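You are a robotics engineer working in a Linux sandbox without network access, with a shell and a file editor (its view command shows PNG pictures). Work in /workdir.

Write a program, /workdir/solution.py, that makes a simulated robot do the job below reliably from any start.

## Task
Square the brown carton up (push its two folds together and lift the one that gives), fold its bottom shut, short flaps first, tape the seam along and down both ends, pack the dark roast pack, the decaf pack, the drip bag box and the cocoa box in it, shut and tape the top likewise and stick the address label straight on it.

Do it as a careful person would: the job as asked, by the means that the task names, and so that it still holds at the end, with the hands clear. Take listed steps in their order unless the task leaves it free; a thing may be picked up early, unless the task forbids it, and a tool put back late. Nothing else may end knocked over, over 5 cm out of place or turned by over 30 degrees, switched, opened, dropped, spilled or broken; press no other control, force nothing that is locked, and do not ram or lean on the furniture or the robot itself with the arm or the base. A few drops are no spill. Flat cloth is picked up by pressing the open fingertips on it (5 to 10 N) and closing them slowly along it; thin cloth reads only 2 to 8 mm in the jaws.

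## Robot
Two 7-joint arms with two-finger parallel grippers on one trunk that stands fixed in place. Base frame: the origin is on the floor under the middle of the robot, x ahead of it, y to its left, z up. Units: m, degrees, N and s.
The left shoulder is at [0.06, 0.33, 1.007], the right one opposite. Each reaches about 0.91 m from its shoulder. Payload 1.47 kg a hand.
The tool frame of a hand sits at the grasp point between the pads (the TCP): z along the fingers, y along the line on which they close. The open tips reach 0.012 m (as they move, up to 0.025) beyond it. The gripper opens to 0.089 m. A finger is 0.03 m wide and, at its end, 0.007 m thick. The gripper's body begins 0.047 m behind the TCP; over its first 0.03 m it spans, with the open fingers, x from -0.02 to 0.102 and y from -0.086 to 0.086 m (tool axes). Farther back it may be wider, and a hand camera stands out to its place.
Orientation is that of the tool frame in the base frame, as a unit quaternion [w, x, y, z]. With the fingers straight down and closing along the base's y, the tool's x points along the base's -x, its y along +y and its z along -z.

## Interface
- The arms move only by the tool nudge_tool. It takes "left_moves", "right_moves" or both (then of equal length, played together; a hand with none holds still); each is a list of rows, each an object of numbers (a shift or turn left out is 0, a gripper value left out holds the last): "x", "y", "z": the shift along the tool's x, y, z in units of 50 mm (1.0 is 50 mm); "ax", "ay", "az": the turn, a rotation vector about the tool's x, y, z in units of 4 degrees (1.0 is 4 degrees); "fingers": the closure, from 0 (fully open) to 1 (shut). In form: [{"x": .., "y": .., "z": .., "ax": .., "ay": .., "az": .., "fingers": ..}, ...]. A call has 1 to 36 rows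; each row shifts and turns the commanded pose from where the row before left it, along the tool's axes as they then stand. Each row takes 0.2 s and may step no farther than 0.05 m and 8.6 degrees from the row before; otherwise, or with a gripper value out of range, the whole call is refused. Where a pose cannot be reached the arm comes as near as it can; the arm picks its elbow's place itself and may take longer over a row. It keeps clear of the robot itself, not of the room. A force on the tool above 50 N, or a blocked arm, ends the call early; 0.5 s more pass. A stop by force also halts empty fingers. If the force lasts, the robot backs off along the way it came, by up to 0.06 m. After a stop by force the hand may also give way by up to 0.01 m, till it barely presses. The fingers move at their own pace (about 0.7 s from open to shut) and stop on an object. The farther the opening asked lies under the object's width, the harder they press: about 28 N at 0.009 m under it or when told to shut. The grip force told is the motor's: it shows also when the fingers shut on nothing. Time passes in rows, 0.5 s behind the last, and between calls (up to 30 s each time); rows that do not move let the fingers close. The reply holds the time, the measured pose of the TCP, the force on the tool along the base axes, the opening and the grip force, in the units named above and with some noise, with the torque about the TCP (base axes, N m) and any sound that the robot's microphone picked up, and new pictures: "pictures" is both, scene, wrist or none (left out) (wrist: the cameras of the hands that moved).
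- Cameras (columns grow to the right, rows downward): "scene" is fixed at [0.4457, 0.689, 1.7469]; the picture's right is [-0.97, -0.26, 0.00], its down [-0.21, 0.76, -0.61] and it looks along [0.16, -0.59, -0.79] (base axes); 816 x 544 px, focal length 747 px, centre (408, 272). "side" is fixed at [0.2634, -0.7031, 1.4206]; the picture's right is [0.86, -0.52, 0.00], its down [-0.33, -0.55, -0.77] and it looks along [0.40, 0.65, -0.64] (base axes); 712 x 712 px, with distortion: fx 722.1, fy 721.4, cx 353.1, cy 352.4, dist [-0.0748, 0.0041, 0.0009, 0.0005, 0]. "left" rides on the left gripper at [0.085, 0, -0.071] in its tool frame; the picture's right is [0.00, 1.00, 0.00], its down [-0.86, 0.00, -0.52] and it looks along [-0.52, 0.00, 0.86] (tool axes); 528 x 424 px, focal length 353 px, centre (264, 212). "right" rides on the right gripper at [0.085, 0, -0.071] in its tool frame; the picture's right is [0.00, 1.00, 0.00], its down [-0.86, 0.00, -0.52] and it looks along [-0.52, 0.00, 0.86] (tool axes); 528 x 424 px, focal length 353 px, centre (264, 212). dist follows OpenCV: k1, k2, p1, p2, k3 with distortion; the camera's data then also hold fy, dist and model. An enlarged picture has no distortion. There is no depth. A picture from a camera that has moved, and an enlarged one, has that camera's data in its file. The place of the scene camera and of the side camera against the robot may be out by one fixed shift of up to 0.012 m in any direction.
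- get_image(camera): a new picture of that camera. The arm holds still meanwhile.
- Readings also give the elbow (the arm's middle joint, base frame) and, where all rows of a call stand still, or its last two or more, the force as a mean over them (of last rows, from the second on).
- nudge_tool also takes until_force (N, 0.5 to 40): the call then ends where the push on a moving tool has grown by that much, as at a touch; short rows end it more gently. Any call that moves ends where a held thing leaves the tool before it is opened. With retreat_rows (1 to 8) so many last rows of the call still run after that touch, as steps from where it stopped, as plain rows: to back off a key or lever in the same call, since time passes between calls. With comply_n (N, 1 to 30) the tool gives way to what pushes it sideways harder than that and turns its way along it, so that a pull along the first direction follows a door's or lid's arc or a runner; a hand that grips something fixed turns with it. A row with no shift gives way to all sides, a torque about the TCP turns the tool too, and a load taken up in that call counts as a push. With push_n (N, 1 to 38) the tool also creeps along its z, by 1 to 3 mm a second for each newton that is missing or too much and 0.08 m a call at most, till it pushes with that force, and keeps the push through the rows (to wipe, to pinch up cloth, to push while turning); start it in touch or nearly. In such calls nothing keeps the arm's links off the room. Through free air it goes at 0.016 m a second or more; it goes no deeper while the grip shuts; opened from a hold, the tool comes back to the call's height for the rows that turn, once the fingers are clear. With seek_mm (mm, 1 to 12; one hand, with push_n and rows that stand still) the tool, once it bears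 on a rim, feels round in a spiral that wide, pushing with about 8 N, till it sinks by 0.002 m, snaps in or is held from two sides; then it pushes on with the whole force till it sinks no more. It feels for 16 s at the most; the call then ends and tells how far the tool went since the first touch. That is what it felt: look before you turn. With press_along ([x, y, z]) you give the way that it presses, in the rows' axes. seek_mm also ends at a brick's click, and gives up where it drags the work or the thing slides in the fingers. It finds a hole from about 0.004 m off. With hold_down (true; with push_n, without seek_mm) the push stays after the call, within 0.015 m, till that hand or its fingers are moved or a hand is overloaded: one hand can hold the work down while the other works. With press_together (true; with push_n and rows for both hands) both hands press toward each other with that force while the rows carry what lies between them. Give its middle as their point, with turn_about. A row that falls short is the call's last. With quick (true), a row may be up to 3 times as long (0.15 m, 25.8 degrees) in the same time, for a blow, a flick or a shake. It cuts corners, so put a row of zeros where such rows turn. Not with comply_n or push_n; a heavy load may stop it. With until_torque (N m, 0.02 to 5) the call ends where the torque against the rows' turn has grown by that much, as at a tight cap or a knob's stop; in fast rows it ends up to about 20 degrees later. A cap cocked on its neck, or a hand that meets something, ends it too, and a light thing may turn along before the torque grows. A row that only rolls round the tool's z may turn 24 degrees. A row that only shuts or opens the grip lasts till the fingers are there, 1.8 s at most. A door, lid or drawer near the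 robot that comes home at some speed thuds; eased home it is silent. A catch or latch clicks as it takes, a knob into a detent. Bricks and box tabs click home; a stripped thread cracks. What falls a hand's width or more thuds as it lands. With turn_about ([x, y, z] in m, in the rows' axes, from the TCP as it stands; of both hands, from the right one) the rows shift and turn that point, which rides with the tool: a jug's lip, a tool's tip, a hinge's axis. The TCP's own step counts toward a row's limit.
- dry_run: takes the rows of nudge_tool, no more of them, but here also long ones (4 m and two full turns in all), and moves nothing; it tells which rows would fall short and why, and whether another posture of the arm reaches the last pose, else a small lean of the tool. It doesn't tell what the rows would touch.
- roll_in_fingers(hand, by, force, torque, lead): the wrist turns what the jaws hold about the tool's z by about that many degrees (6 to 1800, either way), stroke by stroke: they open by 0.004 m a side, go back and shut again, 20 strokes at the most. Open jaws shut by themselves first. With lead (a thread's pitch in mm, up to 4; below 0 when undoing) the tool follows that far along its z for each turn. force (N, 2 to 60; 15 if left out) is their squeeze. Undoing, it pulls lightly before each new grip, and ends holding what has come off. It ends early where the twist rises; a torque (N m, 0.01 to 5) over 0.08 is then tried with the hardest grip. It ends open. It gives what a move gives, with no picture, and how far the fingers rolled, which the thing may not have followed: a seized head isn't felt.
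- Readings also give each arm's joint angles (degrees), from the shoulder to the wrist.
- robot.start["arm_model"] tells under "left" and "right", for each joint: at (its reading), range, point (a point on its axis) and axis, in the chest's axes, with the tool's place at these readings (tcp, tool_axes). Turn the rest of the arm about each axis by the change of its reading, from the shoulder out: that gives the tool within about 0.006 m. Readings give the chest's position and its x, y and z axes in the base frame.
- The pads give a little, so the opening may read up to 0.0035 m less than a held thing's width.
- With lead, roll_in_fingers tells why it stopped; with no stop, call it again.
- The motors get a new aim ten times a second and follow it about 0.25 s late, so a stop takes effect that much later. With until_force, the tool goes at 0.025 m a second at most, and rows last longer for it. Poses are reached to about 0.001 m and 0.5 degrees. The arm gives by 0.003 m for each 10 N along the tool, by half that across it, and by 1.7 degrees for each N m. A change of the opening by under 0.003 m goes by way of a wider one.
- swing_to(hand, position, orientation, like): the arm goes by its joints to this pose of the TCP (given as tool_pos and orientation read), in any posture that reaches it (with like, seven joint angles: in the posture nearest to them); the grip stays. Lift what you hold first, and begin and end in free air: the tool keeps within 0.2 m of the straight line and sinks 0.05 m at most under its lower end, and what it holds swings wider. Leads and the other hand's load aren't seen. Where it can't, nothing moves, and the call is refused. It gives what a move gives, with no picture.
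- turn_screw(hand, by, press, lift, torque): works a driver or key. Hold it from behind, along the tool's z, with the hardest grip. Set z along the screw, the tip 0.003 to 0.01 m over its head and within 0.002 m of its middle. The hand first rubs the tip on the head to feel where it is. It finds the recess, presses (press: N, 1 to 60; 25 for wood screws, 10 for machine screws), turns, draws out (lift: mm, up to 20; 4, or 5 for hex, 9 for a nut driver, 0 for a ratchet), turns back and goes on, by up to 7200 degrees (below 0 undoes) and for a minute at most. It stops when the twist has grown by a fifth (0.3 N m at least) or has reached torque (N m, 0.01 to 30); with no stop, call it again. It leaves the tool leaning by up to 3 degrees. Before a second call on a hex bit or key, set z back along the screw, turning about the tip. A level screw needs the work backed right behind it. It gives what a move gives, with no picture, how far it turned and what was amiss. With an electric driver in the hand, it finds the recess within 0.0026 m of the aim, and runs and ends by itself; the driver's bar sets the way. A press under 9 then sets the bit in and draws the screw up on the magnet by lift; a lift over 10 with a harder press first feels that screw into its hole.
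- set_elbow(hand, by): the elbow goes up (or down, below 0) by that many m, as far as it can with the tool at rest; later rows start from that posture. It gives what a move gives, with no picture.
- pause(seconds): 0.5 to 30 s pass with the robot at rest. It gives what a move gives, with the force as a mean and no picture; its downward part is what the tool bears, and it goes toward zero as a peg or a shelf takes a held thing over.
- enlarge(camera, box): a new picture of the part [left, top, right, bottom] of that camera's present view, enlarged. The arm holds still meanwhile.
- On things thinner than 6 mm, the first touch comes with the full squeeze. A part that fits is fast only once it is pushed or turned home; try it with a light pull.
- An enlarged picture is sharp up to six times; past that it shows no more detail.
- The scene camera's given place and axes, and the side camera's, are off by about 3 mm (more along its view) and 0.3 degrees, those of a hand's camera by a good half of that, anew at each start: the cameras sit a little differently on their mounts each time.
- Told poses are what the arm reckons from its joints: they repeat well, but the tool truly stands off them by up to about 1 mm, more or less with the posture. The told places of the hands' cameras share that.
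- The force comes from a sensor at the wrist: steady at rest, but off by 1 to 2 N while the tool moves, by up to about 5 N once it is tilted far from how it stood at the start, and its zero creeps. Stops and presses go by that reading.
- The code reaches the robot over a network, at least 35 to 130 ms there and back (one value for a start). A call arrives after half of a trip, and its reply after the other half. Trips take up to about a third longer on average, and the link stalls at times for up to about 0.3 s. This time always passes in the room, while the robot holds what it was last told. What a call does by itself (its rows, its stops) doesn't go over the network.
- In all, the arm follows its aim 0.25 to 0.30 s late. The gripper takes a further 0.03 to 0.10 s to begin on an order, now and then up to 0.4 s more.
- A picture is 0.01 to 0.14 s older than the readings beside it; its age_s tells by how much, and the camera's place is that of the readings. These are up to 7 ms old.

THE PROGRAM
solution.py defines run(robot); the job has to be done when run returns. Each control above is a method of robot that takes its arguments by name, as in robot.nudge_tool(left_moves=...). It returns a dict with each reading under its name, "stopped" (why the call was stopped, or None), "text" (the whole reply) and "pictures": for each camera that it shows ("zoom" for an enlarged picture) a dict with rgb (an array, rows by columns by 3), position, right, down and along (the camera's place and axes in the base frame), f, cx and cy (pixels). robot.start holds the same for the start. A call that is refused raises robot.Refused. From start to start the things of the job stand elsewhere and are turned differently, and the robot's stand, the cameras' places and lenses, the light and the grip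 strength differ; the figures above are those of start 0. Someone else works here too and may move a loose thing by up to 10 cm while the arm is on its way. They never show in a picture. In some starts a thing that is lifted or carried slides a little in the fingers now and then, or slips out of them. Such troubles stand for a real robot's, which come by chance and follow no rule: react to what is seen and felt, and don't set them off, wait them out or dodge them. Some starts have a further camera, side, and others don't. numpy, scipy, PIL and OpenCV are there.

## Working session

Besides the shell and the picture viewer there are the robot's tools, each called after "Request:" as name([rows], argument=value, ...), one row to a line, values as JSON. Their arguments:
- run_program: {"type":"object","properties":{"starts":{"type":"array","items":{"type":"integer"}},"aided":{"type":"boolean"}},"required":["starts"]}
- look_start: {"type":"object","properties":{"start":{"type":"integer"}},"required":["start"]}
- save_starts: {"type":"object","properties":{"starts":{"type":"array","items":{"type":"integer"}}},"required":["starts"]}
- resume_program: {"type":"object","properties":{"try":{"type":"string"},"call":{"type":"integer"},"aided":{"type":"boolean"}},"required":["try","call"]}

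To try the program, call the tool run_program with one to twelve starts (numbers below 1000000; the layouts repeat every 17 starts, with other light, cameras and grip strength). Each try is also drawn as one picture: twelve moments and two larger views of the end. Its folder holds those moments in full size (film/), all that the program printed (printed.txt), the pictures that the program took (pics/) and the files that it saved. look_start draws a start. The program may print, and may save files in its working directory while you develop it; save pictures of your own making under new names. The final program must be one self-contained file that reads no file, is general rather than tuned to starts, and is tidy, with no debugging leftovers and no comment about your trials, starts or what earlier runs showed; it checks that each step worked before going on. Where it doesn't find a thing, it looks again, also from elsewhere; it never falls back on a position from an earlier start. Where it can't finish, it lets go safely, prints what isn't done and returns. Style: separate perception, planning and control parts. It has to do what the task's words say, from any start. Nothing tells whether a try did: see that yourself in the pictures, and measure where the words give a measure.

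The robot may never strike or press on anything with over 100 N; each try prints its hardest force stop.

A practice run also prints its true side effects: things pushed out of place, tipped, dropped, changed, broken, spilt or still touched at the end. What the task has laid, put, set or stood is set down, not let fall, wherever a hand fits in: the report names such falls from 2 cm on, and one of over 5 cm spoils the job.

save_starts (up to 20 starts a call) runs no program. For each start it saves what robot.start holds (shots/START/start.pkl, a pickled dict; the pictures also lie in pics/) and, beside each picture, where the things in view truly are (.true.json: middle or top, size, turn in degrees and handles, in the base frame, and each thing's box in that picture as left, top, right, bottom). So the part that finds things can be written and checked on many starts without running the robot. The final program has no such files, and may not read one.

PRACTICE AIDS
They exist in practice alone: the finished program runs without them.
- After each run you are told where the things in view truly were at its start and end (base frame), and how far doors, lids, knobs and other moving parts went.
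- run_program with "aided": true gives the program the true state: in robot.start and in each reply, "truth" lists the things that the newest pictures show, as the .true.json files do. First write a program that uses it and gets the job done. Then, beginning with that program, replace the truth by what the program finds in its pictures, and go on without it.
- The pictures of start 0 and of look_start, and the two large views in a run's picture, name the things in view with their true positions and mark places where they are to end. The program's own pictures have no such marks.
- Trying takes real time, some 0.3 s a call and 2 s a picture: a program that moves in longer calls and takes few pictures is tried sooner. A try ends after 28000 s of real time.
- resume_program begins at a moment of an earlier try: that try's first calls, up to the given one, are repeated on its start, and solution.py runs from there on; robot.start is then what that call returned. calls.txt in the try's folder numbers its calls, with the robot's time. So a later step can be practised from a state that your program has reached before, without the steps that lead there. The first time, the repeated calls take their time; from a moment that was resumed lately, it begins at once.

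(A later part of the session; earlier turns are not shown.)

View /workdir/v/sc0.png

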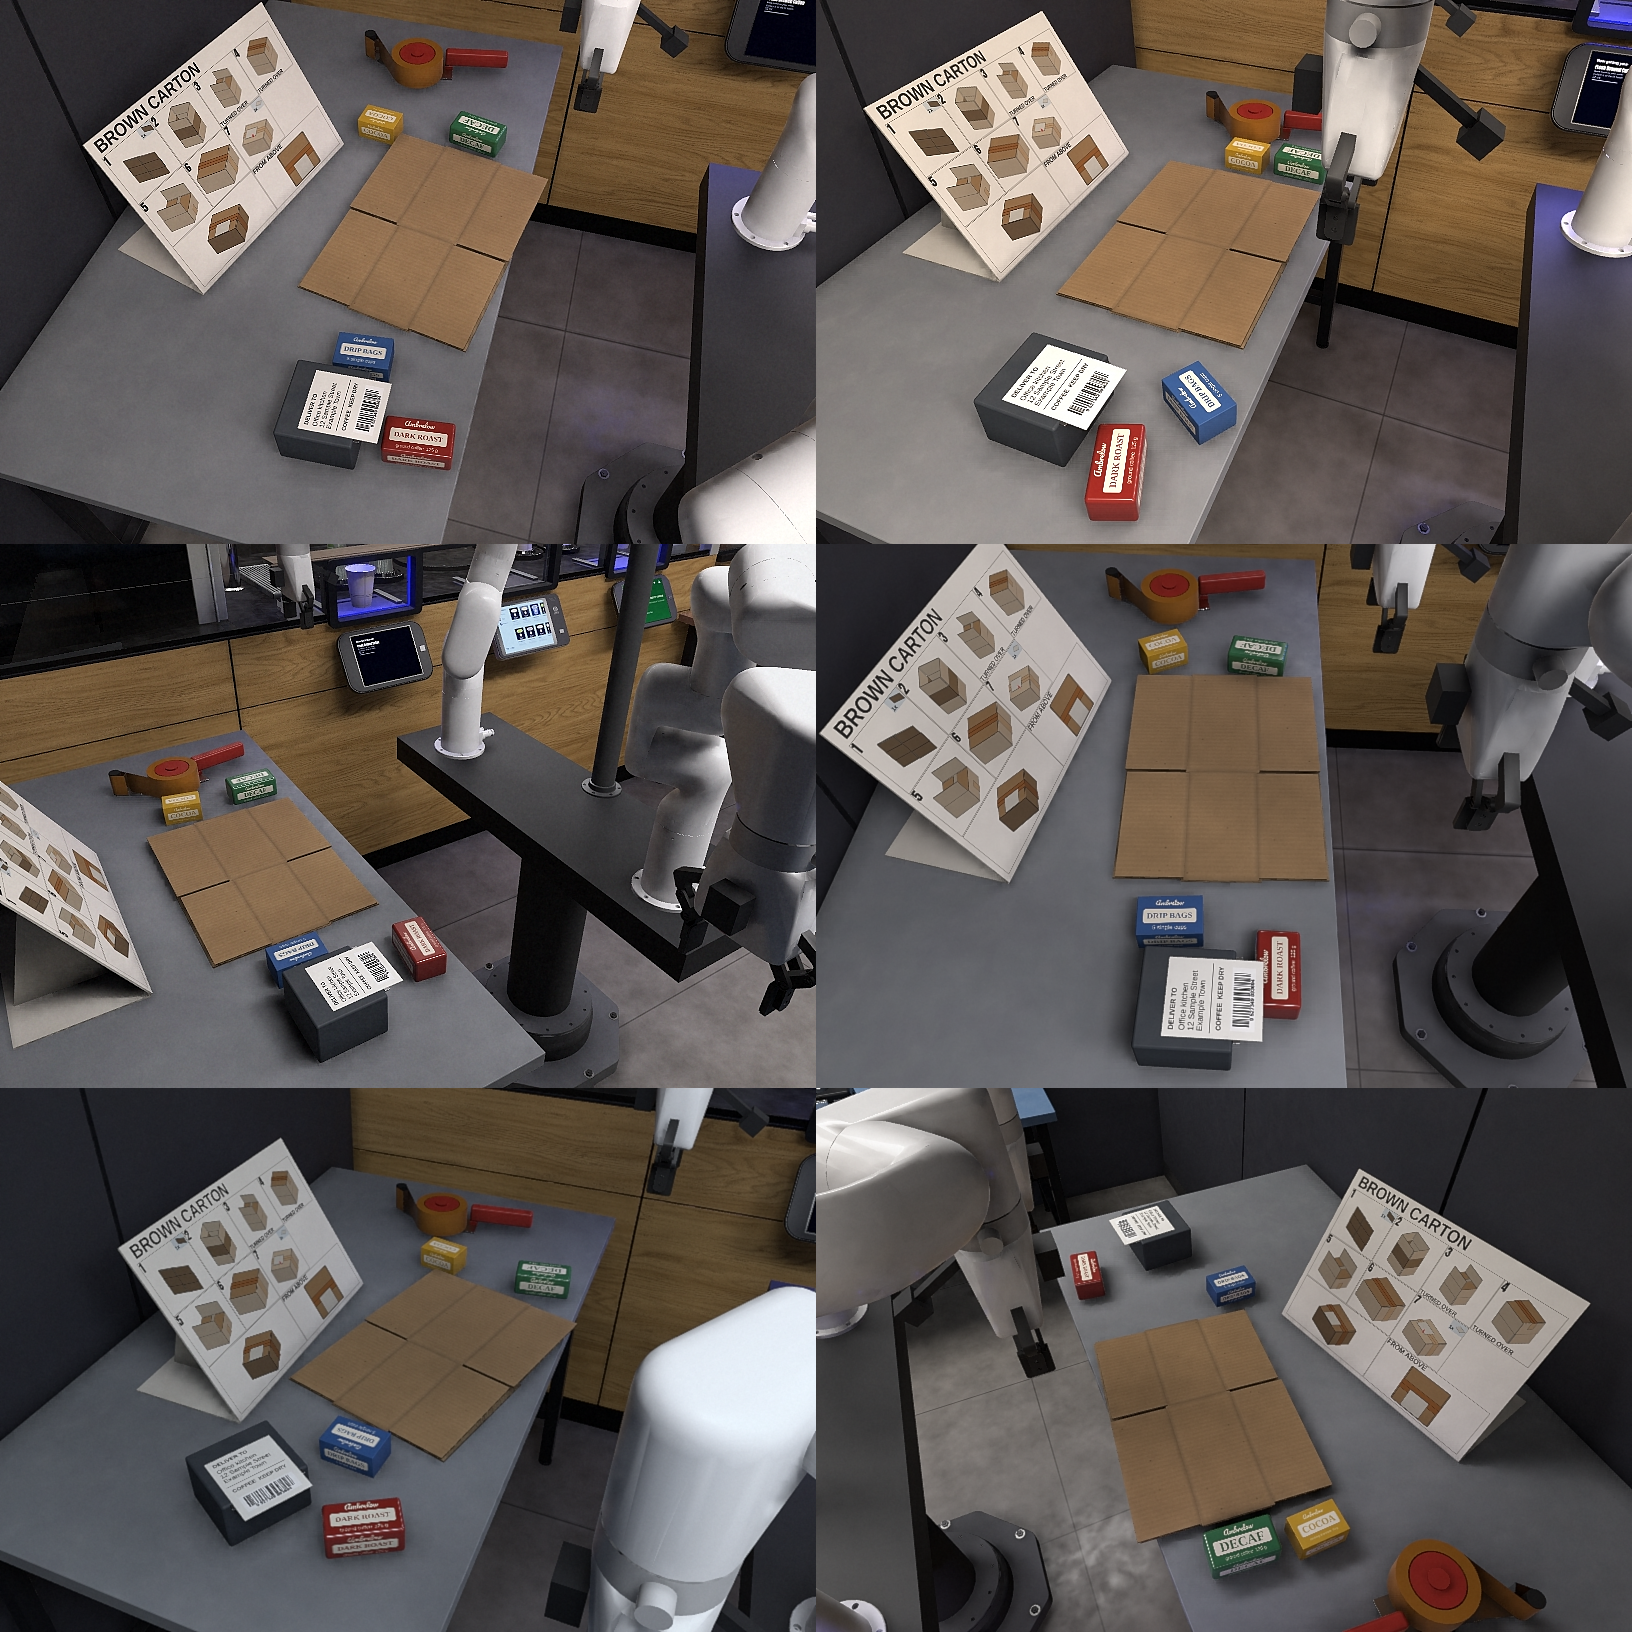

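View /workdir/v/sc1.png

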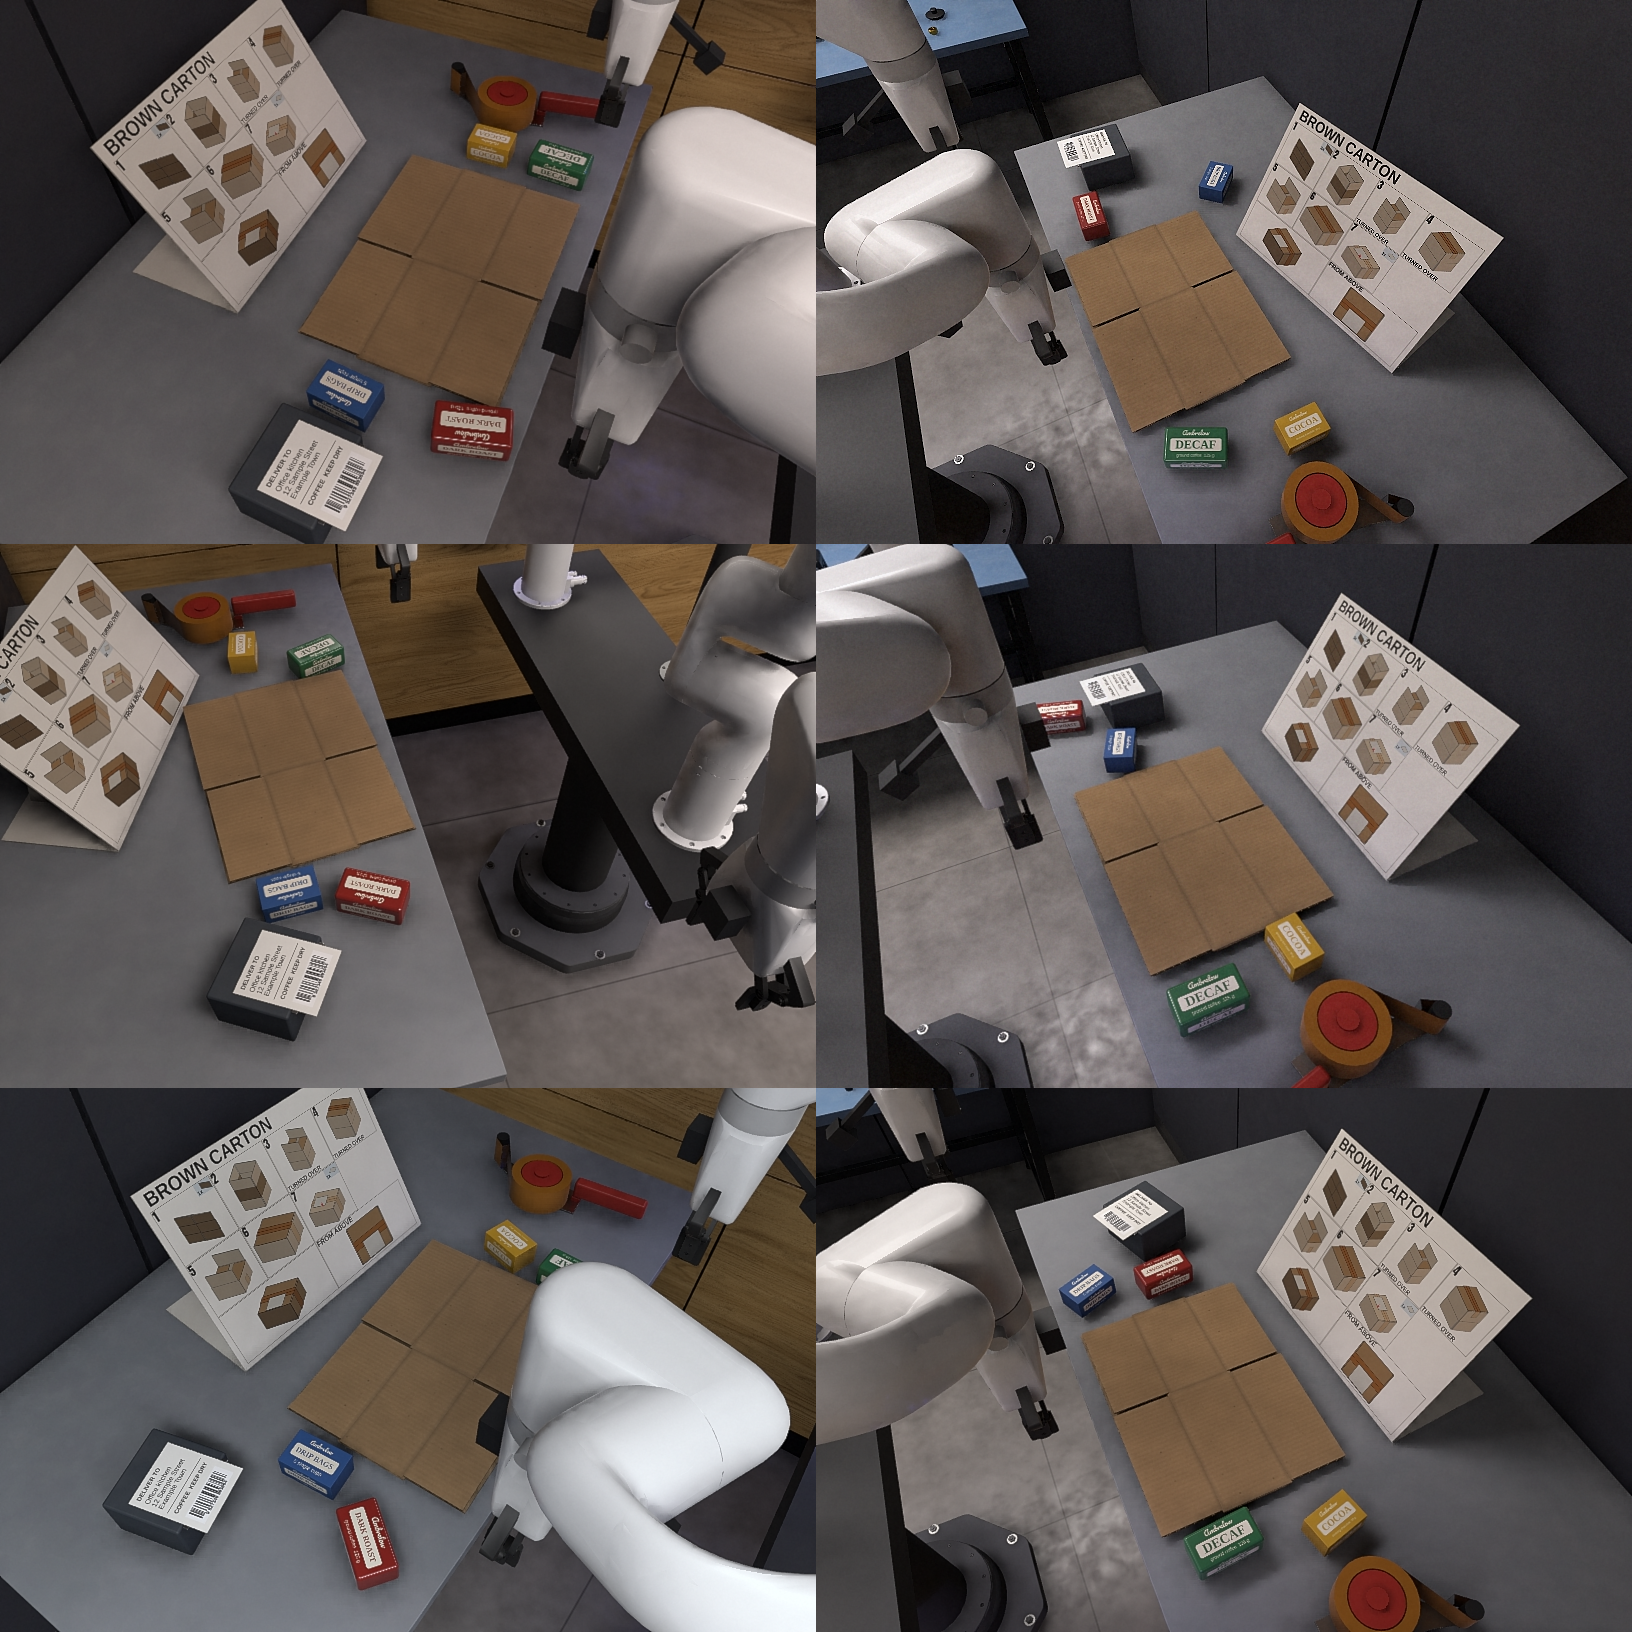

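View /workdir/v/sc2.png

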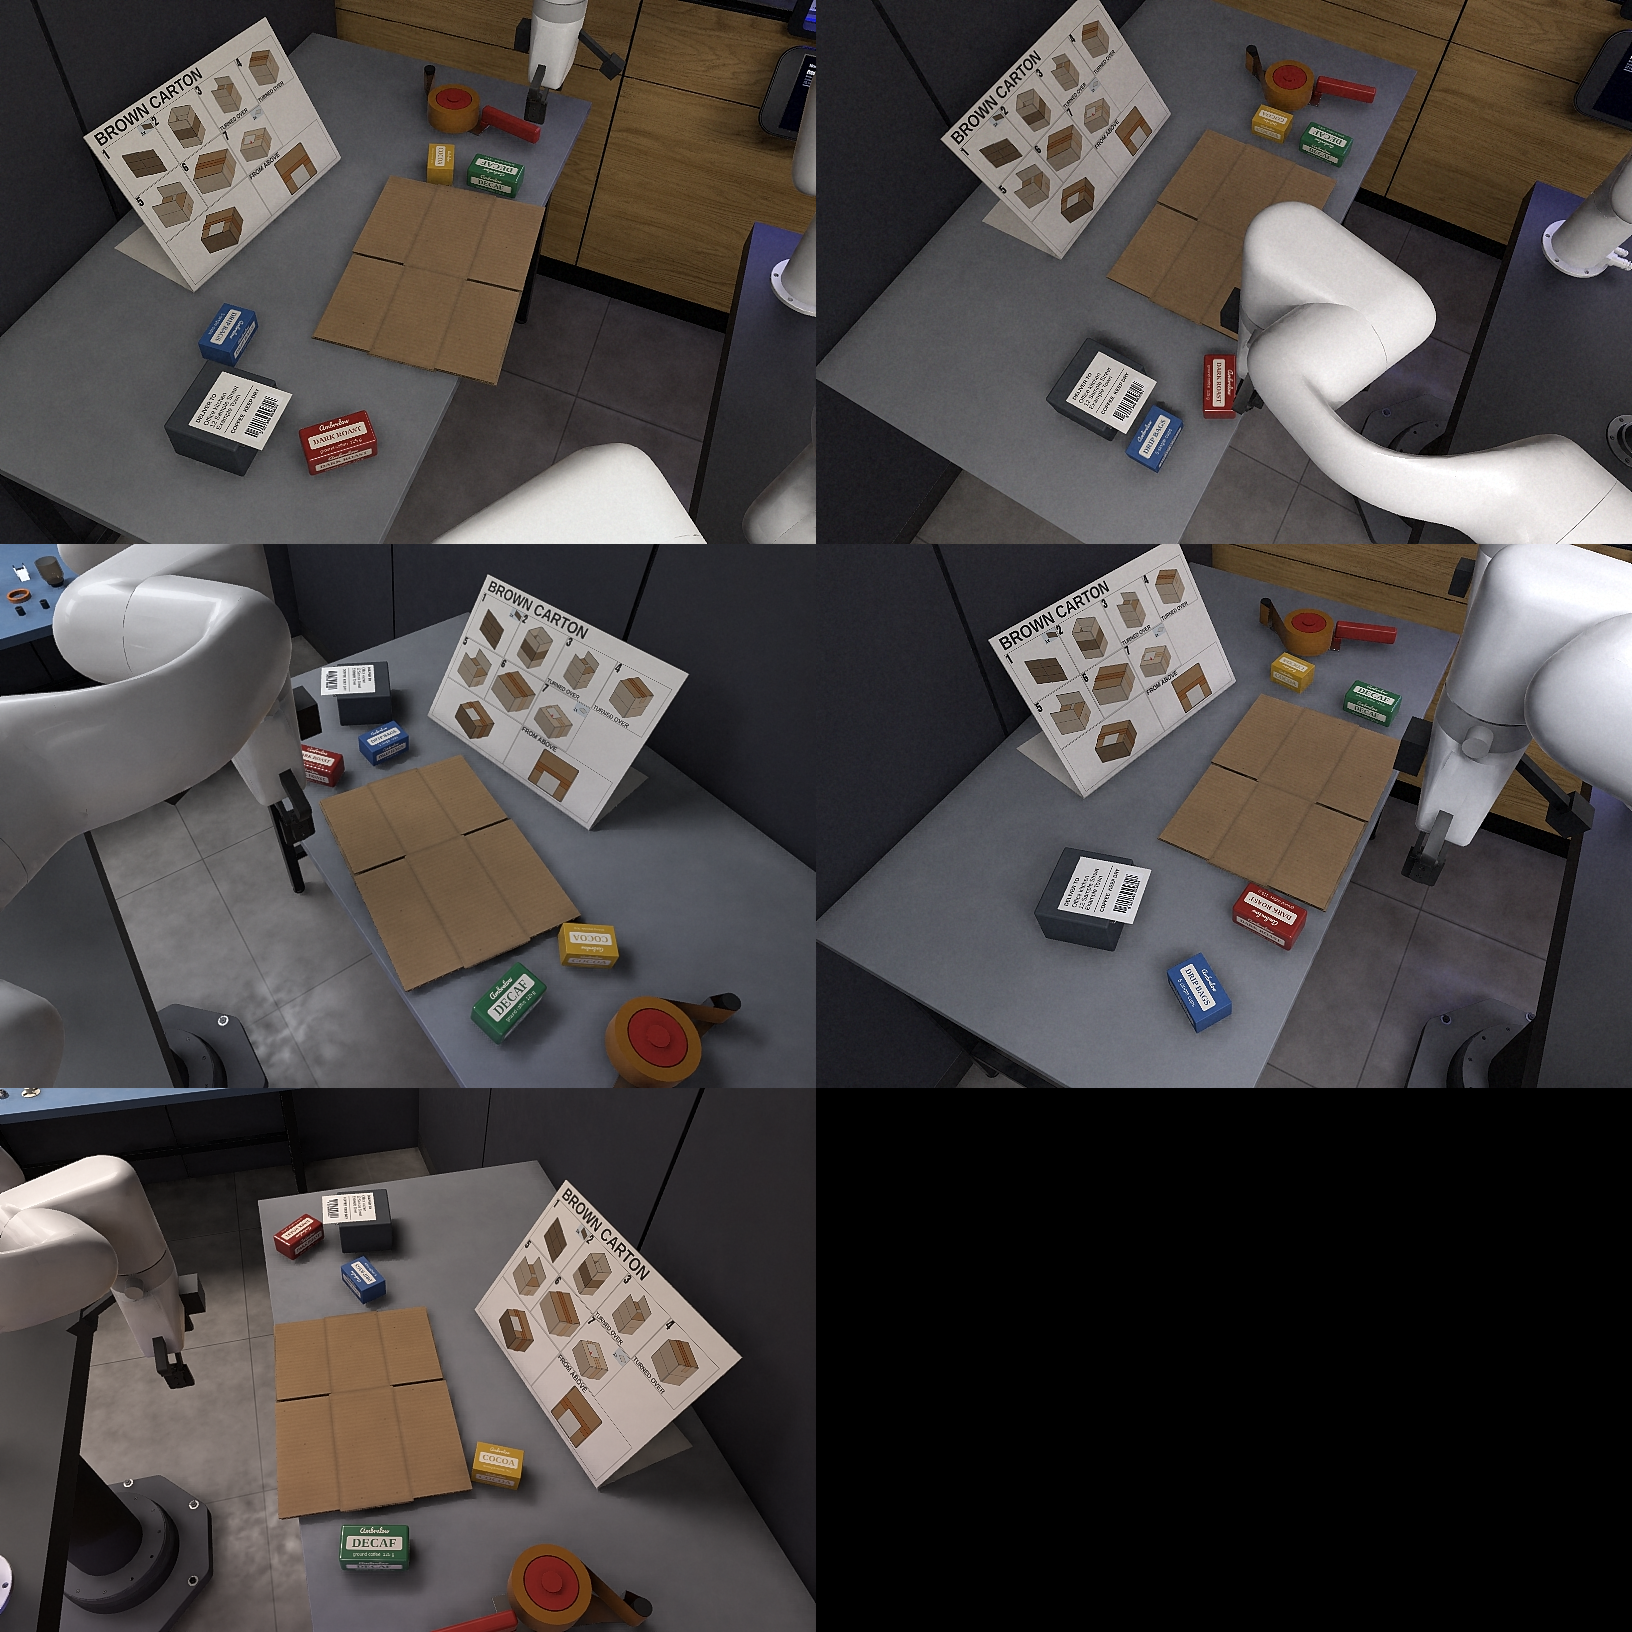

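```bash
mkdir -p /workdir/dev; cd /workdir/dev; cat > base.py <<'E'
import math
import numpy as np
import cv2
from scipy.spatial.transform import Rotation as Rot

def unit(v):
    v=np.asarray(v,float); return v/np.linalg.norm(v)
def frame(z,y=None,x=None):
    z=unit(z)
    if y is not None:
        y=np.asarray(y,float); y=unit(y-z*(y@z)); x=np.cross(y,z)
    else:
        x=np.asarray(x,float); x=unit(x-z*(x@z)); y=np.cross(z,x)
    return np.column_stack([x,y,z])
def quat_R(q): return Rot.from_quat([q[1],q[2],q[3],q[0]]).as_matrix()
def R_quat(R):
    q=Rot.from_matrix(R).as_quat(); return [float(q[3]),float(q[0]),float(q[1]),float(q[2])]
def rot(axis,deg): return Rot.from_rotvec(unit(axis)*math.radians(deg)).as_matrix()
X,Y,Z=np.eye(3)
DOWN=frame(-Z,y=Y)
class Rob:
    def __init__(s,robot):
        s.r=robot; s.last=robot.start; s.cmd={}
        for h in('left','right'): s.cmd[h]=s.pose(h)
    def pose(s,h): return np.array(s.last[h+'_tool_pos']),quat_R(s.last[h+'_orientation'])
    def rows(s,h,p,R,n):
        p0,R0=s.cmd[h]; rv=Rot.from_matrix(R0.T@R).as_rotvec(); out=[]
        for i in range(n):
            Ri=R0@Rot.from_rotvec(rv*i/n).as_matrix(); d=Ri.T@(p-p0)/n/0.05; a=np.degrees(rv)/n/4
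            out.append(dict(x=d[0],y=d[1],z=d[2],ax=a[0],ay=a[1],az=a[2]))
        return [{k:float(v) for k,v in r.items()} for r in out]
    def go(s,h,p,R=None,step=0.04,f=None,**kw):
        p=np.asarray(p,float); p0,R0=s.cmd[h]
        if R is None: R=R0
        n=max(1,math.ceil(np.linalg.norm(p-p0)/step),math.ceil(math.degrees(Rot.from_matrix(R0.T@R).magnitude())/8))
        rows=s.rows(h,p,R,n)
        if f is not None: rows[0]['fingers']=f
        for i in range(0,n,36):
            s.last=s.r.nudge_tool(**{h+'_moves':rows[i:i+36]},**kw)
            if s.last['stopped']: break
        s.cmd[h]=(p,R) if not s.last['stopped'] else s.pose(h)
        return s.last
E
cat > e1.py <<'E'
def run(robot):
    b=Rob(robot)
    print(robot.start.keys())
    print([m for m in dir(robot) if not m.startswith('_')])
    for t in robot.start['truth']: print(t)
    # look at the card
    R=frame([0.85,0,-0.1],y=Y)
    R=DOWN@rot(Y,-35)
    r=b.go('right',[0.62,-0.1,1.08],DOWN@rot(Y,30),pictures='wrist'); print(r['text'])
    print(r.keys())
    r=b.go('right',[0.62,-0.1,1.05],DOWN@rot(Y,-30),pictures='wrist'); print(r['text'])
    robot.enlarge(camera='right',box=[100,0,428,260])
    r=b.go('right',[0.68,-0.6,0.98],DOWN,pictures='wrist'); print(r['text'])
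    r=b.go('right',[0.68,-0.6,0.98],DOWN@rot(Y,25),pictures='wrist'); print(r['text'])
    for t in r['truth']: print(t)
E
cat base.py e1.py > ../solution.py; python3 -c "import mujoco; print(mujoco.__version__)"
```

```text
3.10.0
```

Request:
run_program(starts=[0], aided=true)

```text
start 0: the program ran to its end; ended at 11 s after 5 calls; force stops 0; side effects: none; picture: runs/002_start0/film.png
truly, at the start (base frame, m): brown carton middle [0.651, -0.057, 0.742], turned -100.0 degrees; dark roast pack middle [0.549, 0.25, 0.762], turned -173.0 degrees; brown carton inside top [0.602, -0.049, 0.838], turned -100.0 degrees; decaf pack middle [0.603, -0.402, 0.762], turned -12.0 degrees; drip bag box middle [0.665, 0.134, 0.76], turned -173.0 degrees; cocoa box middle [0.793, -0.38, 0.761], turned -6.0 degrees; address label middle [0.654, 0.247, 0.815], turned -86.0 degrees; brown carton back bottom flap middle [0.517, -0.227, 0.752], turned to 0.0 degrees (shut 90.0, open 0.0); brown carton right bottom flap middle [0.519, -0.243, 0.745], turned to -0.0 degrees (shut 90.0, open 0.0); brown carton back wall middle [0.62, -0.245, 0.752], turned to 178.0 degrees (shut 90.0, open 0.0); brown carton front bottom flap middle [0.549, -0.04, 0.742], turned to 0.0 degrees (shut 90.0, open 0.0); brown carton right wall middle [0.617, -0.26, 0.745], turned to 2.0 degrees (shut 90.0, open 0.0); brown carton left bottom flap middle [0.555, -0.026, 0.749], turned to 0.0 degrees (shut 90.0, open 0.0); brown carton left wall middle [0.653, -0.042, 0.749], turned to 2.0 degrees (shut 90.0, open 0.0)
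truly, at the end (base frame, m): brown carton middle [0.651, -0.057, 0.742], turned -100.0 degrees; dark roast pack middle [0.549, 0.25, 0.762], turned -173.0 degrees; brown carton inside top [0.602, -0.049, 0.838], turned -100.0 degrees; decaf pack middle [0.603, -0.402, 0.762], turned -12.0 degrees; drip bag box middle [0.665, 0.134, 0.76], turned -173.0 degrees; cocoa box middle [0.793, -0.38, 0.761], turned -6.0 degrees; address label middle [0.654, 0.247, 0.815], turned -86.0 degrees; red tape gun middle [0.737, -0.593, 0.769], turned 11.0 degrees; brown carton right top flap middle [0.716, -0.276, 0.745], turned to -0.0 degrees (shut 90.0, open 0.0); brown carton right wall middle [0.617, -0.26, 0.745], turned to 2.0 degrees (shut 90.0, open 0.0); brown carton back top flap middle [0.722, -0.262, 0.752], turned to 0.0 degrees (shut 90.0, open 0.0)
truly, parts that move: brown carton back bottom flap turns from 90 (shut) to 0 (open) degrees: 0 at the start, 0 to 0 on the way, 0 at the end; brown carton right bottom flap turns from 90 (shut) to 0 (open) degrees: -0 at the start, -0 to -0 on the way, -0 at the end; brown carton back wall turns from 90 (shut) to 0 (open) degrees: 178 at the start, 178 to 178 on the way, 178 at the end; brown carton front bottom flap turns from 90 (shut) to 0 (open) degrees: 0 at the start, 0 to 0 on the way, 0 at the end; brown carton right wall turns from 90 (shut) to 0 (open) degrees: 2 at the start, 2 to 2 on the way, 2 at the end; brown carton left bottom flap turns from 90 (shut) to 0 (open) degrees: 0 at the start, 0 to 0 on the way, 0 at the end; brown carton left wall turns from 90 (shut) to 0 (open) degrees: 2 at the start, 2 to 2 on the way, 2 at the end; brown carton left top flap turns from 90 (shut) to 0 (open) degrees: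 0 at the start, 0 to 0 on the way, 0 at the end
t_joint angles: [-26.7, 7.7, -13.5, 99.2, 1.8, 73.3, 139.4]
left_elbow: [0.1349, 0.3809, 1.2899]
right_tool_pos: [0.6362, -0.6267, 0.9893]
right_orientation: [0.074, 0.005, 0.997, 0.0]
right_wrist_force: [0.0, 0.0, -0.1]
right_wrist_torque: [0.01, 0.0, 0.0]
right_width: 0.0888
right_finger_force: 0.1
right_joint angles: [113.5, -84.3, -61.2, 70.4, -95.1, 110.5, -175.4]
right_elbow: [0.2169, -0.577, 1.0609]
right hand out of reach, approached as far as the arm can: row 1 (row 1: joint 7 at its end (1 is at the shoulder); short by 0.002 m and 7.0 degrees)
right joints allow a turn about the tool's z of: [350.0, 0.0]
chest position: [-0.0, -0.0001, 1.0071]
chest axes: [[1.0, 0.0, 0.0], [0.0, 1.0, 0.0], [0.0, 0.0, 1.0]]
{'name': 'brown carton', 'centre': [0.651, -0.057, 0.742], 'size': [0.22, 0.111, 0.004], 'yaw': -100.0, 'tilt': 0, 'foot_top_z': [0.74, 0.743]}
{'name': 'dark roast pack', 'centre': [0.549, 0.25, 0.762], 'size': [0.1, 0.055, 0.044], 'yaw': -173.0, 'tilt': 0, 'foot_top_z': [0.74, 0.784]}
{'name': 'brown carton inside', 'top': [0.602, -0.049, 0.838], 'size': [0.208, 0.178], 'yaw': -100.0}
{'name': 'decaf pack', 'centre': [0.603, -0.402, 0.762], 'size': [0.1, 0.055, 0.044], 'yaw': -12.0, 'tilt': 0, 'foot_top_z': [0.74, 0.784]}
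{'name': 'drip bag box', 'centre': [0.665, 0.134, 0.76], 'size': [0.085, 0.055, 0.04], 'yaw': -173.0, 'tilt': 0, 'foot_top_z': [0.74, 0.78]}
{'name': 'cocoa box', 'centre': [0.793, -0.38, 0.761], 'size': [0.075, 0.05, 0.042], 'yaw': -6.0, 'tilt': 0, 'foot_top_z': [0.74, 0.782]}
{'name': 'address label', 'centre': [0.654, 0.247, 0.815], 'size': [0.092, 0.11, 0.0], 'yaw': -86.0, 'tilt': 0, 'foot_top_z': [0.814, 0.816]}
{'name': 'red tape gun', 'centre': [0.737, -0.593, 0.769], 'size': [0.307, 0.125, 0.058], 'yaw': 11.0, 'tilt': 0, 'foot_top_z': [0.74, 0.798], 'handles': [[0.649, -0.628, 0.769]]}
{'name': 'brown carton right top flap', 'centre': [0.716, -0.276, 0.745], 'handles': [[0.755, -0.283, 0.745]], 'moves': 'turns', 'axis': [-0.17, -0.99, 0.03], 'pivot': [0.668, -0.268, 0.745], 'now': -0.0, 'shut_open': [90.0, 0.0]}
{'name': 'brown carton right wall', 'centre': [0.617, -0.26, 0.745], 'moves': 'turns', 'axis': [-0.99, 0.17, 0.0], 'pivot': [0.633, -0.166, 0.743], 'now': 2.0, 'shut_open': [90.0, 0.0]}
{'name': 'brown carton back top flap', 'centre': [0.722, -0.262, 0.752], 'handles': [[0.761, -0.268, 0.752]], 'moves': 'turns', 'axis': [0.17, 0.99, 0.0], 'pivot': [0.674, -0.254, 0.752], 'now': 0.0, 'shut_open': [90.0, 0.0]}
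```

```bash
cd /workdir/runs/002_start0; ls . pics; cat calls.txt | cut -c1-200; head -c 3000 printed.txt
```

```text
.:
calls.txt
film
film.png
pics
printed.txt
solution.py

pics:
000_left.json
000_left.png
000_right.json
000_right.png
000_scene.json
000_scene.png
000_side.json
000_side.png
001_right.json
001_right.png
002_right.json
002_right.png
003_zoom.json
003_zoom.png
004_right.json
004_right.png
006_right.json
006_right.png
1 2.3 s nudge_tool
2 4.7 s nudge_tool
3 4.8 s enlarge
4 9.9 s nudge_tool
5 10.8 s nudge_tool
dict_keys(['stopped', 'text', 'clock', 'left_tool_pos', 'left_orientation', 'left_wrist_force', 'left_wrist_torque', 'left_width', 'left_finger_force', 'left_joint angles', 'left_elbow', 'right_tool_pos', 'right_orientation', 'right_wrist_force', 'right_wrist_torque', 'right_width', 'right_finger_force', 'right_joint angles', 'right_elbow', 'chest position', 'chest axes', 'truth', 'pictures', 'arm_model'])
['Refused', 'start']
{'name': 'brown carton', 'centre': [0.651, -0.057, 0.742], 'size': [0.22, 0.111, 0.004], 'yaw': -100.0, 'tilt': 0, 'foot_top_z': [0.74, 0.743]}
{'name': 'dark roast pack', 'centre': [0.549, 0.25, 0.762], 'size': [0.1, 0.055, 0.044], 'yaw': -173.0, 'tilt': 0, 'foot_top_z': [0.74, 0.784]}
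{'name': 'brown carton inside', 'top': [0.602, -0.049, 0.838], 'size': [0.208, 0.178], 'yaw': -100.0}
{'name': 'decaf pack', 'centre': [0.603, -0.402, 0.762], 'size': [0.1, 0.055, 0.044], 'yaw': -12.0, 'tilt': 0, 'foot_top_z': [0.74, 0.784]}
{'name': 'drip bag box', 'centre': [0.665, 0.134, 0.76], 'size': [0.085, 0.055, 0.04], 'yaw': -173.0, 'tilt': 0, 'foot_top_z': [0.74, 0.78]}
{'name': 'cocoa box', 'centre': [0.793, -0.38, 0.761], 'size': [0.075, 0.05, 0.042], 'yaw': -6.0, 'tilt': 0, 'foot_top_z': [0.74, 0.782]}
{'name': 'address label', 'centre': [0.654, 0.247, 0.815], 'size': [0.092, 0.11, 0.0], 'yaw': -86.0, 'tilt': 0, 'foot_top_z': [0.814, 0.816]}
{'name': 'brown carton back bottom flap', 'centre': [0.517, -0.227, 0.752], 'handles': [[0.472, -0.256, 0.752]], 'moves': 'turns', 'axis': [-0.17, -0.99, 0.0], 'pivot': [0.565, -0.235, 0.752], 'now': 0.0, 'shut_open': [90.0, 0.0]}
{'name': 'brown carton right bottom flap', 'centre': [0.519, -0.243, 0.745], 'handles': [[0.484, -0.206, 0.744]], 'moves': 'turns', 'axis': [0.17, 0.99, -0.03], 'pivot': [0.566, -0.251, 0.745], 'now': -0.0, 'shut_open': [90.0, 0.0]}
{'name': 'brown carton back wall', 'centre': [0.62, -0.245, 0.752], 'moves': 'turns', 'axis': [-0.99, 0.17, 0.0], 'pivot': [0.601, -0.353, 0.75], 'now': 178.0, 'shut_open': [90.0, 0.0]}
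{'name': 'brown carton front bottom flap', 'centre': [0.549, -0.04, 0.742], 'handles': [[0.515, 0.002, 0.742]], 'moves': 'turns', 'axis': [0.17, 0.99, 0.0], 'pivot': [0.596, -0.048, 0.742], 'now': 0.0, 'shut_open': [90.0, 0.0]}
{'name': 'brown carton right wall', 'centre': [0.617, -0.26, 0.745], 'moves': 'turns', 'axis': [-0.99, 0.17, 0.0], 'pivot': [0.633, -0.166, 0.743], 'now': 2.0, 'shut_open': [90.0, 0.0]}
{'name': 'brown carton left bottom flap', 'centre': [0.555, -0.026, 0.749], 'handles': [[0.511, -0.05, 0.75]], 'moves': 'turns', 'axis': [-0.17, -0.99, 0.03], 'pivot': [0.602, -0.034, 0.749], 'now': 0.0, 'shut_open': [90.0, 0.0]}
{'name': 'brown carton left wall', 'centre': [0.653, -0.042, 0.749], 'moves': 'turns', 'axis': [-0.99, 0.17, 0.0], 'pivot': [0.638, -0.136, 0.751], 'now': 2.0, 'shut_open': [90.0, 0.0]}
clock: 2.3
left_tool_pos: [0.4603, 0.6571, 1.0197]
left_orientation: [0.0, 0.0, 1.0, 0.001]
left_wrist_force: [0.1, -0.1, 0.2]
left_wrist_
```

```bash
cd /workdir; cat > dev/m.py <<'E'
import sys
from PIL import Image, ImageDraw
# usage: m.py out cols width files...
out,cols,w=sys.argv[1],int(sys.argv[2]),int(sys.argv[3]); fs=sys.argv[4:]
ims=[Image.open(f).convert('RGB') for f in fs]
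ims=[i.resize((w,int(i.height*w/i.width)),Image.LANCZOS) for i in ims]
h=max(i.height for i in ims); rows=(len(ims)+cols-1)//cols
W=Image.new('RGB',(w*cols,h*rows))
for k,i in enumerate(ims):
    ImageDraw.Draw(i).text((3,3),fs[k].split('/')[-1],fill=(255,255,0))
    W.paste(i,((k%cols)*w,(k//cols)*h))
W.save(out)
E
python3 dev/m.py v/a.png 3 528 runs/002_start0/pics/00[1-6]*.png; sed -n 17,80p runs/002_start0/printed.txt | grep -v "^left\|^{"
```

```text
clock: 2.3
right_tool_pos: [0.5646, -0.1255, 1.0809]
right_orientation: [-0.187, 0.001, 0.982, 0.001]
right_wrist_force: [-0.1, 0.5, 0.1]
right_wrist_torque: [-0.08, -0.02, 0.03]
right_width: 0.0888
right_finger_force: 0.1
right_joint angles: [25.5, 52.7, -40.0, 19.8, 39.4, 132.3, -164.6]
right_elbow: [0.3069, -0.2499, 1.1521]
right hand out of reach, approached as far as the arm can: row 5 (row 5: the arm is stretched; short by 0.025 m and 3.0 degrees)
right joints allow a turn about the tool's z of: [340.0, -10.0]
chest position: [-0.0, -0.0001, 1.0071]
chest axes: [[1.0, 0.0, 0.0], [0.0, 1.0, 0.0], [0.0, 0.0, 1.0]]
dict_keys(['stopped', 'text', 'clock', 'left_tool_pos', 'left_orientation', 'left_wrist_force', 'left_wrist_torque', 'left_width', 'left_finger_force', 'left_joint angles', 'left_elbow', 'right_tool_pos', 'right_orientation', 'right_wrist_force', 'right_wrist_torque', 'right_width', 'right_finger_force', 'right_joint angles', 'right_elbow', 'right hand out of reach, approached as far as the arm can', "right joints allow a turn about the tool's z of", 'chest position', 'chest axes', 'truth', 'pictures'])
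clock: 4.7
right_tool_pos: [0.5688, -0.1262, 1.0516]
right_orientation: [0.328, 0.001, 0.945, -0.001]
right_wrist_force: [-0.3, -0.4, 0.3]
right_wrist_torque: [0.04, 0.0, 0.01]
right_width: 0.0888
right_finger_force: 0.0
right_joint angles: [59.1, -9.6, -32.2, 125.1, -39.8, 33.7, -126.3]
right_elbow: [0.081, -0.3489, 1.3031]
right joints allow a turn about the tool's z of: [300.0, -50.0]
chest position: [-0.0001, -0.0002, 1.0071]
chest axes: [[1.0, 0.0, 0.0001], [0.0, 1.0, 0.0001], [-0.0001, -0.0001, 1.0]]
clock: 9.9
right_tool_pos: [0.6367, -0.6259, 0.9892]
right_orientation: [0.074, 0.004, 0.997, 0.001]
right_wrist_force: [0.2, 0.3, 0.0]
right_wrist_torque: [-0.04, 0.03, -0.01]
right_width: 0.0888
right_finger_force: 0.0
right_joint angles: [113.6, -84.3, -61.2, 70.4, -95.1, 110.5, -175.5]
right_elbow: [0.218, -0.5767, 1.061]
right joints allow a turn about the tool's z of: [350.0, 0.0]
chest position: [-0.0, -0.0001, 1.0071]
chest axes: [[1.0, 0.0, 0.0], [0.0, 1.0, 0.0], [0.0, 0.0, 1.0]]
clock: 10.8
```

View /workdir/v/a.png

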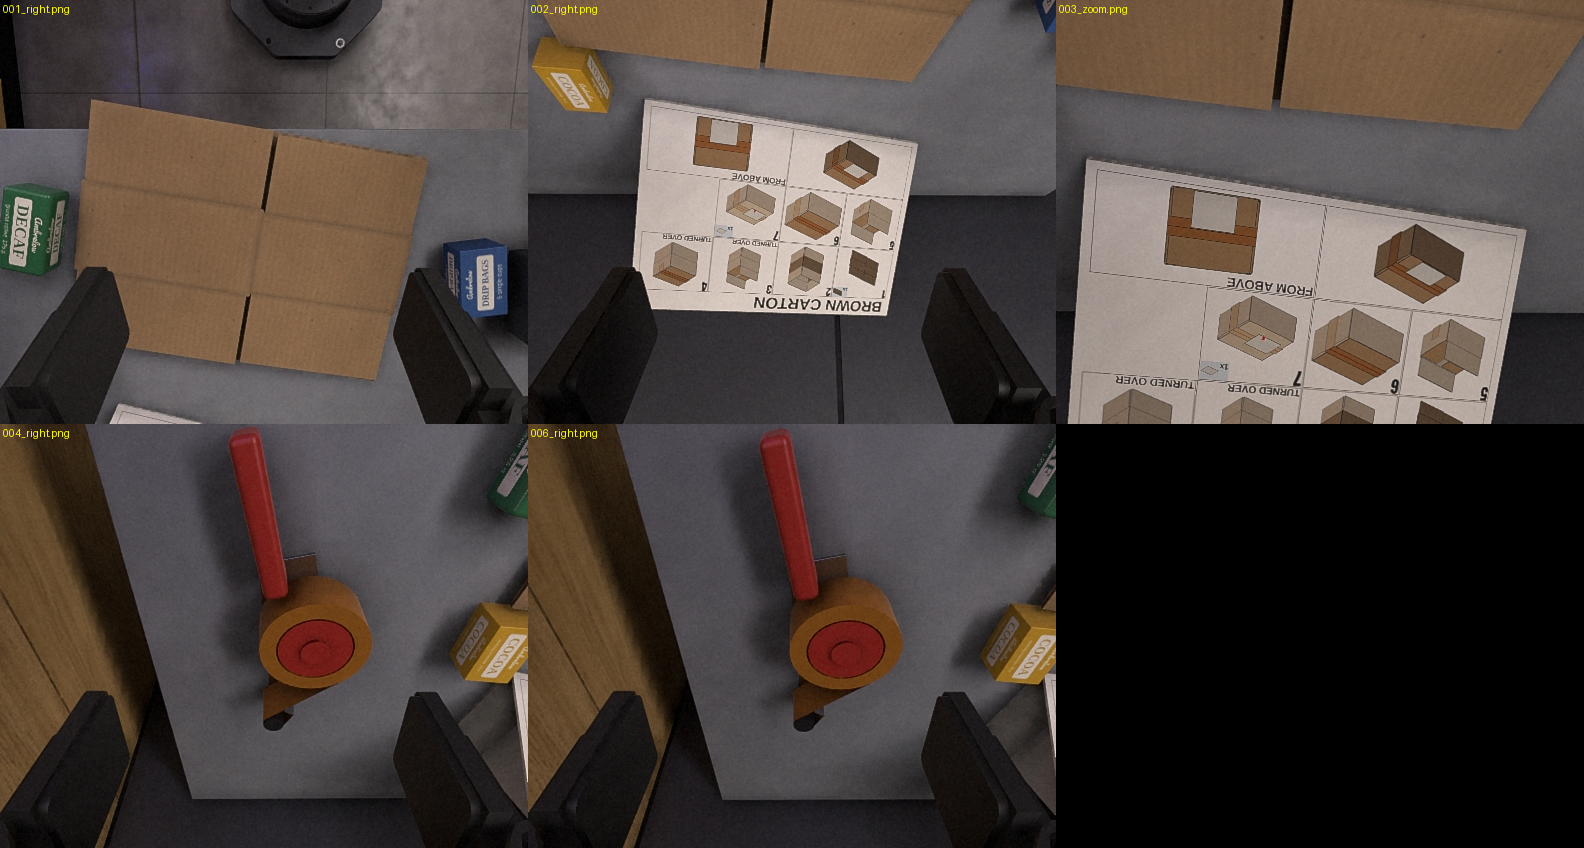

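```bash
cd /workdir/dev; cat > kin.py <<'E'
class Kin:
    """Forward and inverse kinematics of one arm from the told model."""
    def __init__(s,m,chest):
        s.at=np.radians(m['at']); s.lo,s.hi=np.radians(np.array(m['range'])).T
        s.pt=np.array(m['point'])+chest; s.ax=np.array([unit(a) for a in m['axis']])
        s.tcp=np.array(m['tcp'])+chest; s.R0=Rot.from_matrix(np.array(m['tool_axes']).T).as_matrix()
        s.K=[np.array([[0,-a[2],a[1]],[a[2],0,-a[0]],[-a[1],a[0],0]]) for a in s.ax]; s.K2=[k@k for k in s.K]
    def chain(s,q):
        R=np.eye(3); t=np.zeros(3); P=np.empty((7,3)); A=np.empty((7,3)); d=q-s.at
        for i in range(7):
            P[i]=R@s.pt[i]+t; A[i]=R@s.ax[i]
            R=R@(np.eye(3)+math.sin(d[i])*s.K[i]+(1-math.cos(d[i]))*s.K2[i]); t=P[i]-R@s.pt[i]
        return R@s.tcp+t,R@s.R0,P,A
    def ik(s,p,R,q,it=60,margin=math.radians(2)):
        q=np.array(q,float)
        for _ in range(it):
            pp,RR,P,A=s.chain(q)
            e=np.r_[p-pp,0.3*Rot.from_matrix(R@RR.T).as_rotvec()]
            n=np.linalg.norm(e)
            if n<2e-4: break
            J=np.vstack([np.cross(A,pp-P).T,0.3*A.T])
            for _ in range(3):
                dq=J.T@np.linalg.solve(J@J.T+(1e-4+0.05*n*n)*np.eye(6),e)
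                bad=((q<=s.lo+margin)&(dq<0))|((q>=s.hi-margin)&(dq>0))
                if not bad.any(): break
                J[:,bad]=0
            q=np.clip(q+dq*min(1,0.4/max(1e-9,np.abs(dq).max())),s.lo+margin,s.hi-margin)
        return q,n
    def all(s,p,R,n=40,seed=0):
        g=np.random.default_rng(seed); out=[]
        for _ in range(n):
            q,e=s.ik(p,R,g.uniform(s.lo,s.hi)*0.7)
            if e<1e-3: out.append(q)
        return out
E
cat > e2.py <<'E'
def look(c,t,up=Z):
    """tool pose whose camera sits at c and looks at t; tool x (camera side) toward up"""
    a=unit(np.array(t)-c); d=-unit(up-a*(a@up)); r=np.cross(d,a)
    C=np.column_stack([r,d,a]); T=np.array([[0,1,0],[-.855,0,-.519],[-.519,0,.855]]).T
    R=Rot.from_matrix(C@T.T).as_matrix()
    return np.array(c)-R@np.array([.085,0,-.071]),R
def run(robot):
    b=Rob(robot); K={h:Kin(robot.start['arm_model'][h],np.array(robot.start['chest position'])) for h in('left','right')}
    def swing(h,p,R):
        try:
            b.last=robot.swing_to(hand=h,position=[float(v) for v in p],orientation=R_quat(R)); b.cmd[h]=b.pose(h)
            print(h,b.last[h+'_tool_pos'],b.last[h+'_joint angles'],b.last['stopped'],b.last['clock']); return True
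        except robot.Refused as e: print('refused',e); return False
    def zoom(cam,pic,p,w):
        d=np.array(p)-pic['position']; z=d@pic['along']; u=pic['cx']+pic['f']*(d@pic['right'])/z; v=pic['cy']+pic['f']*(d@pic['down'])/z; r=w*pic['f']/z
        H,W=pic['rgb'].shape[:2]
        return robot.enlarge(camera=cam,box=[int(max(0,u-r)),int(max(0,v-r*.7)),int(min(W,u+r)),int(min(H,v+r*.7))])
    g=np.array([0.737,-0.593,0.769])
    sc=robot.start['pictures']['scene']
    zoom('scene',sc,g,0.2)
    for c,t,up in [([0.55,-0.1,1.15],[1.0,-0.22,0.9],Z),([0.76,-0.56,1.05],g+[0.02,0.03,0],-X),([0.62,-0.35,0.95],g+[0,0,0],Z),([0.66,-0.8,0.93],g,Z),([0.5,-0.56,0.9],g+[0,0.02,0],Z)]:
        p,R=look(np.array(c),np.array(t),up)
        if swing('right',p,R):
            pic=robot.get_image(camera='right')['pictures']['right']
            if t[2]==0.9:
                robot.enlarge(camera='right',box=[110,60,420,310])
            else:
                zoom('right',pic,g+[0.11,0.01,0],0.07); zoom('right',pic,g+[-0.02,0.01,0],0.07)
E
cat base.py kin.py e2.py > ../solution.py
```

```text
(no output)
```

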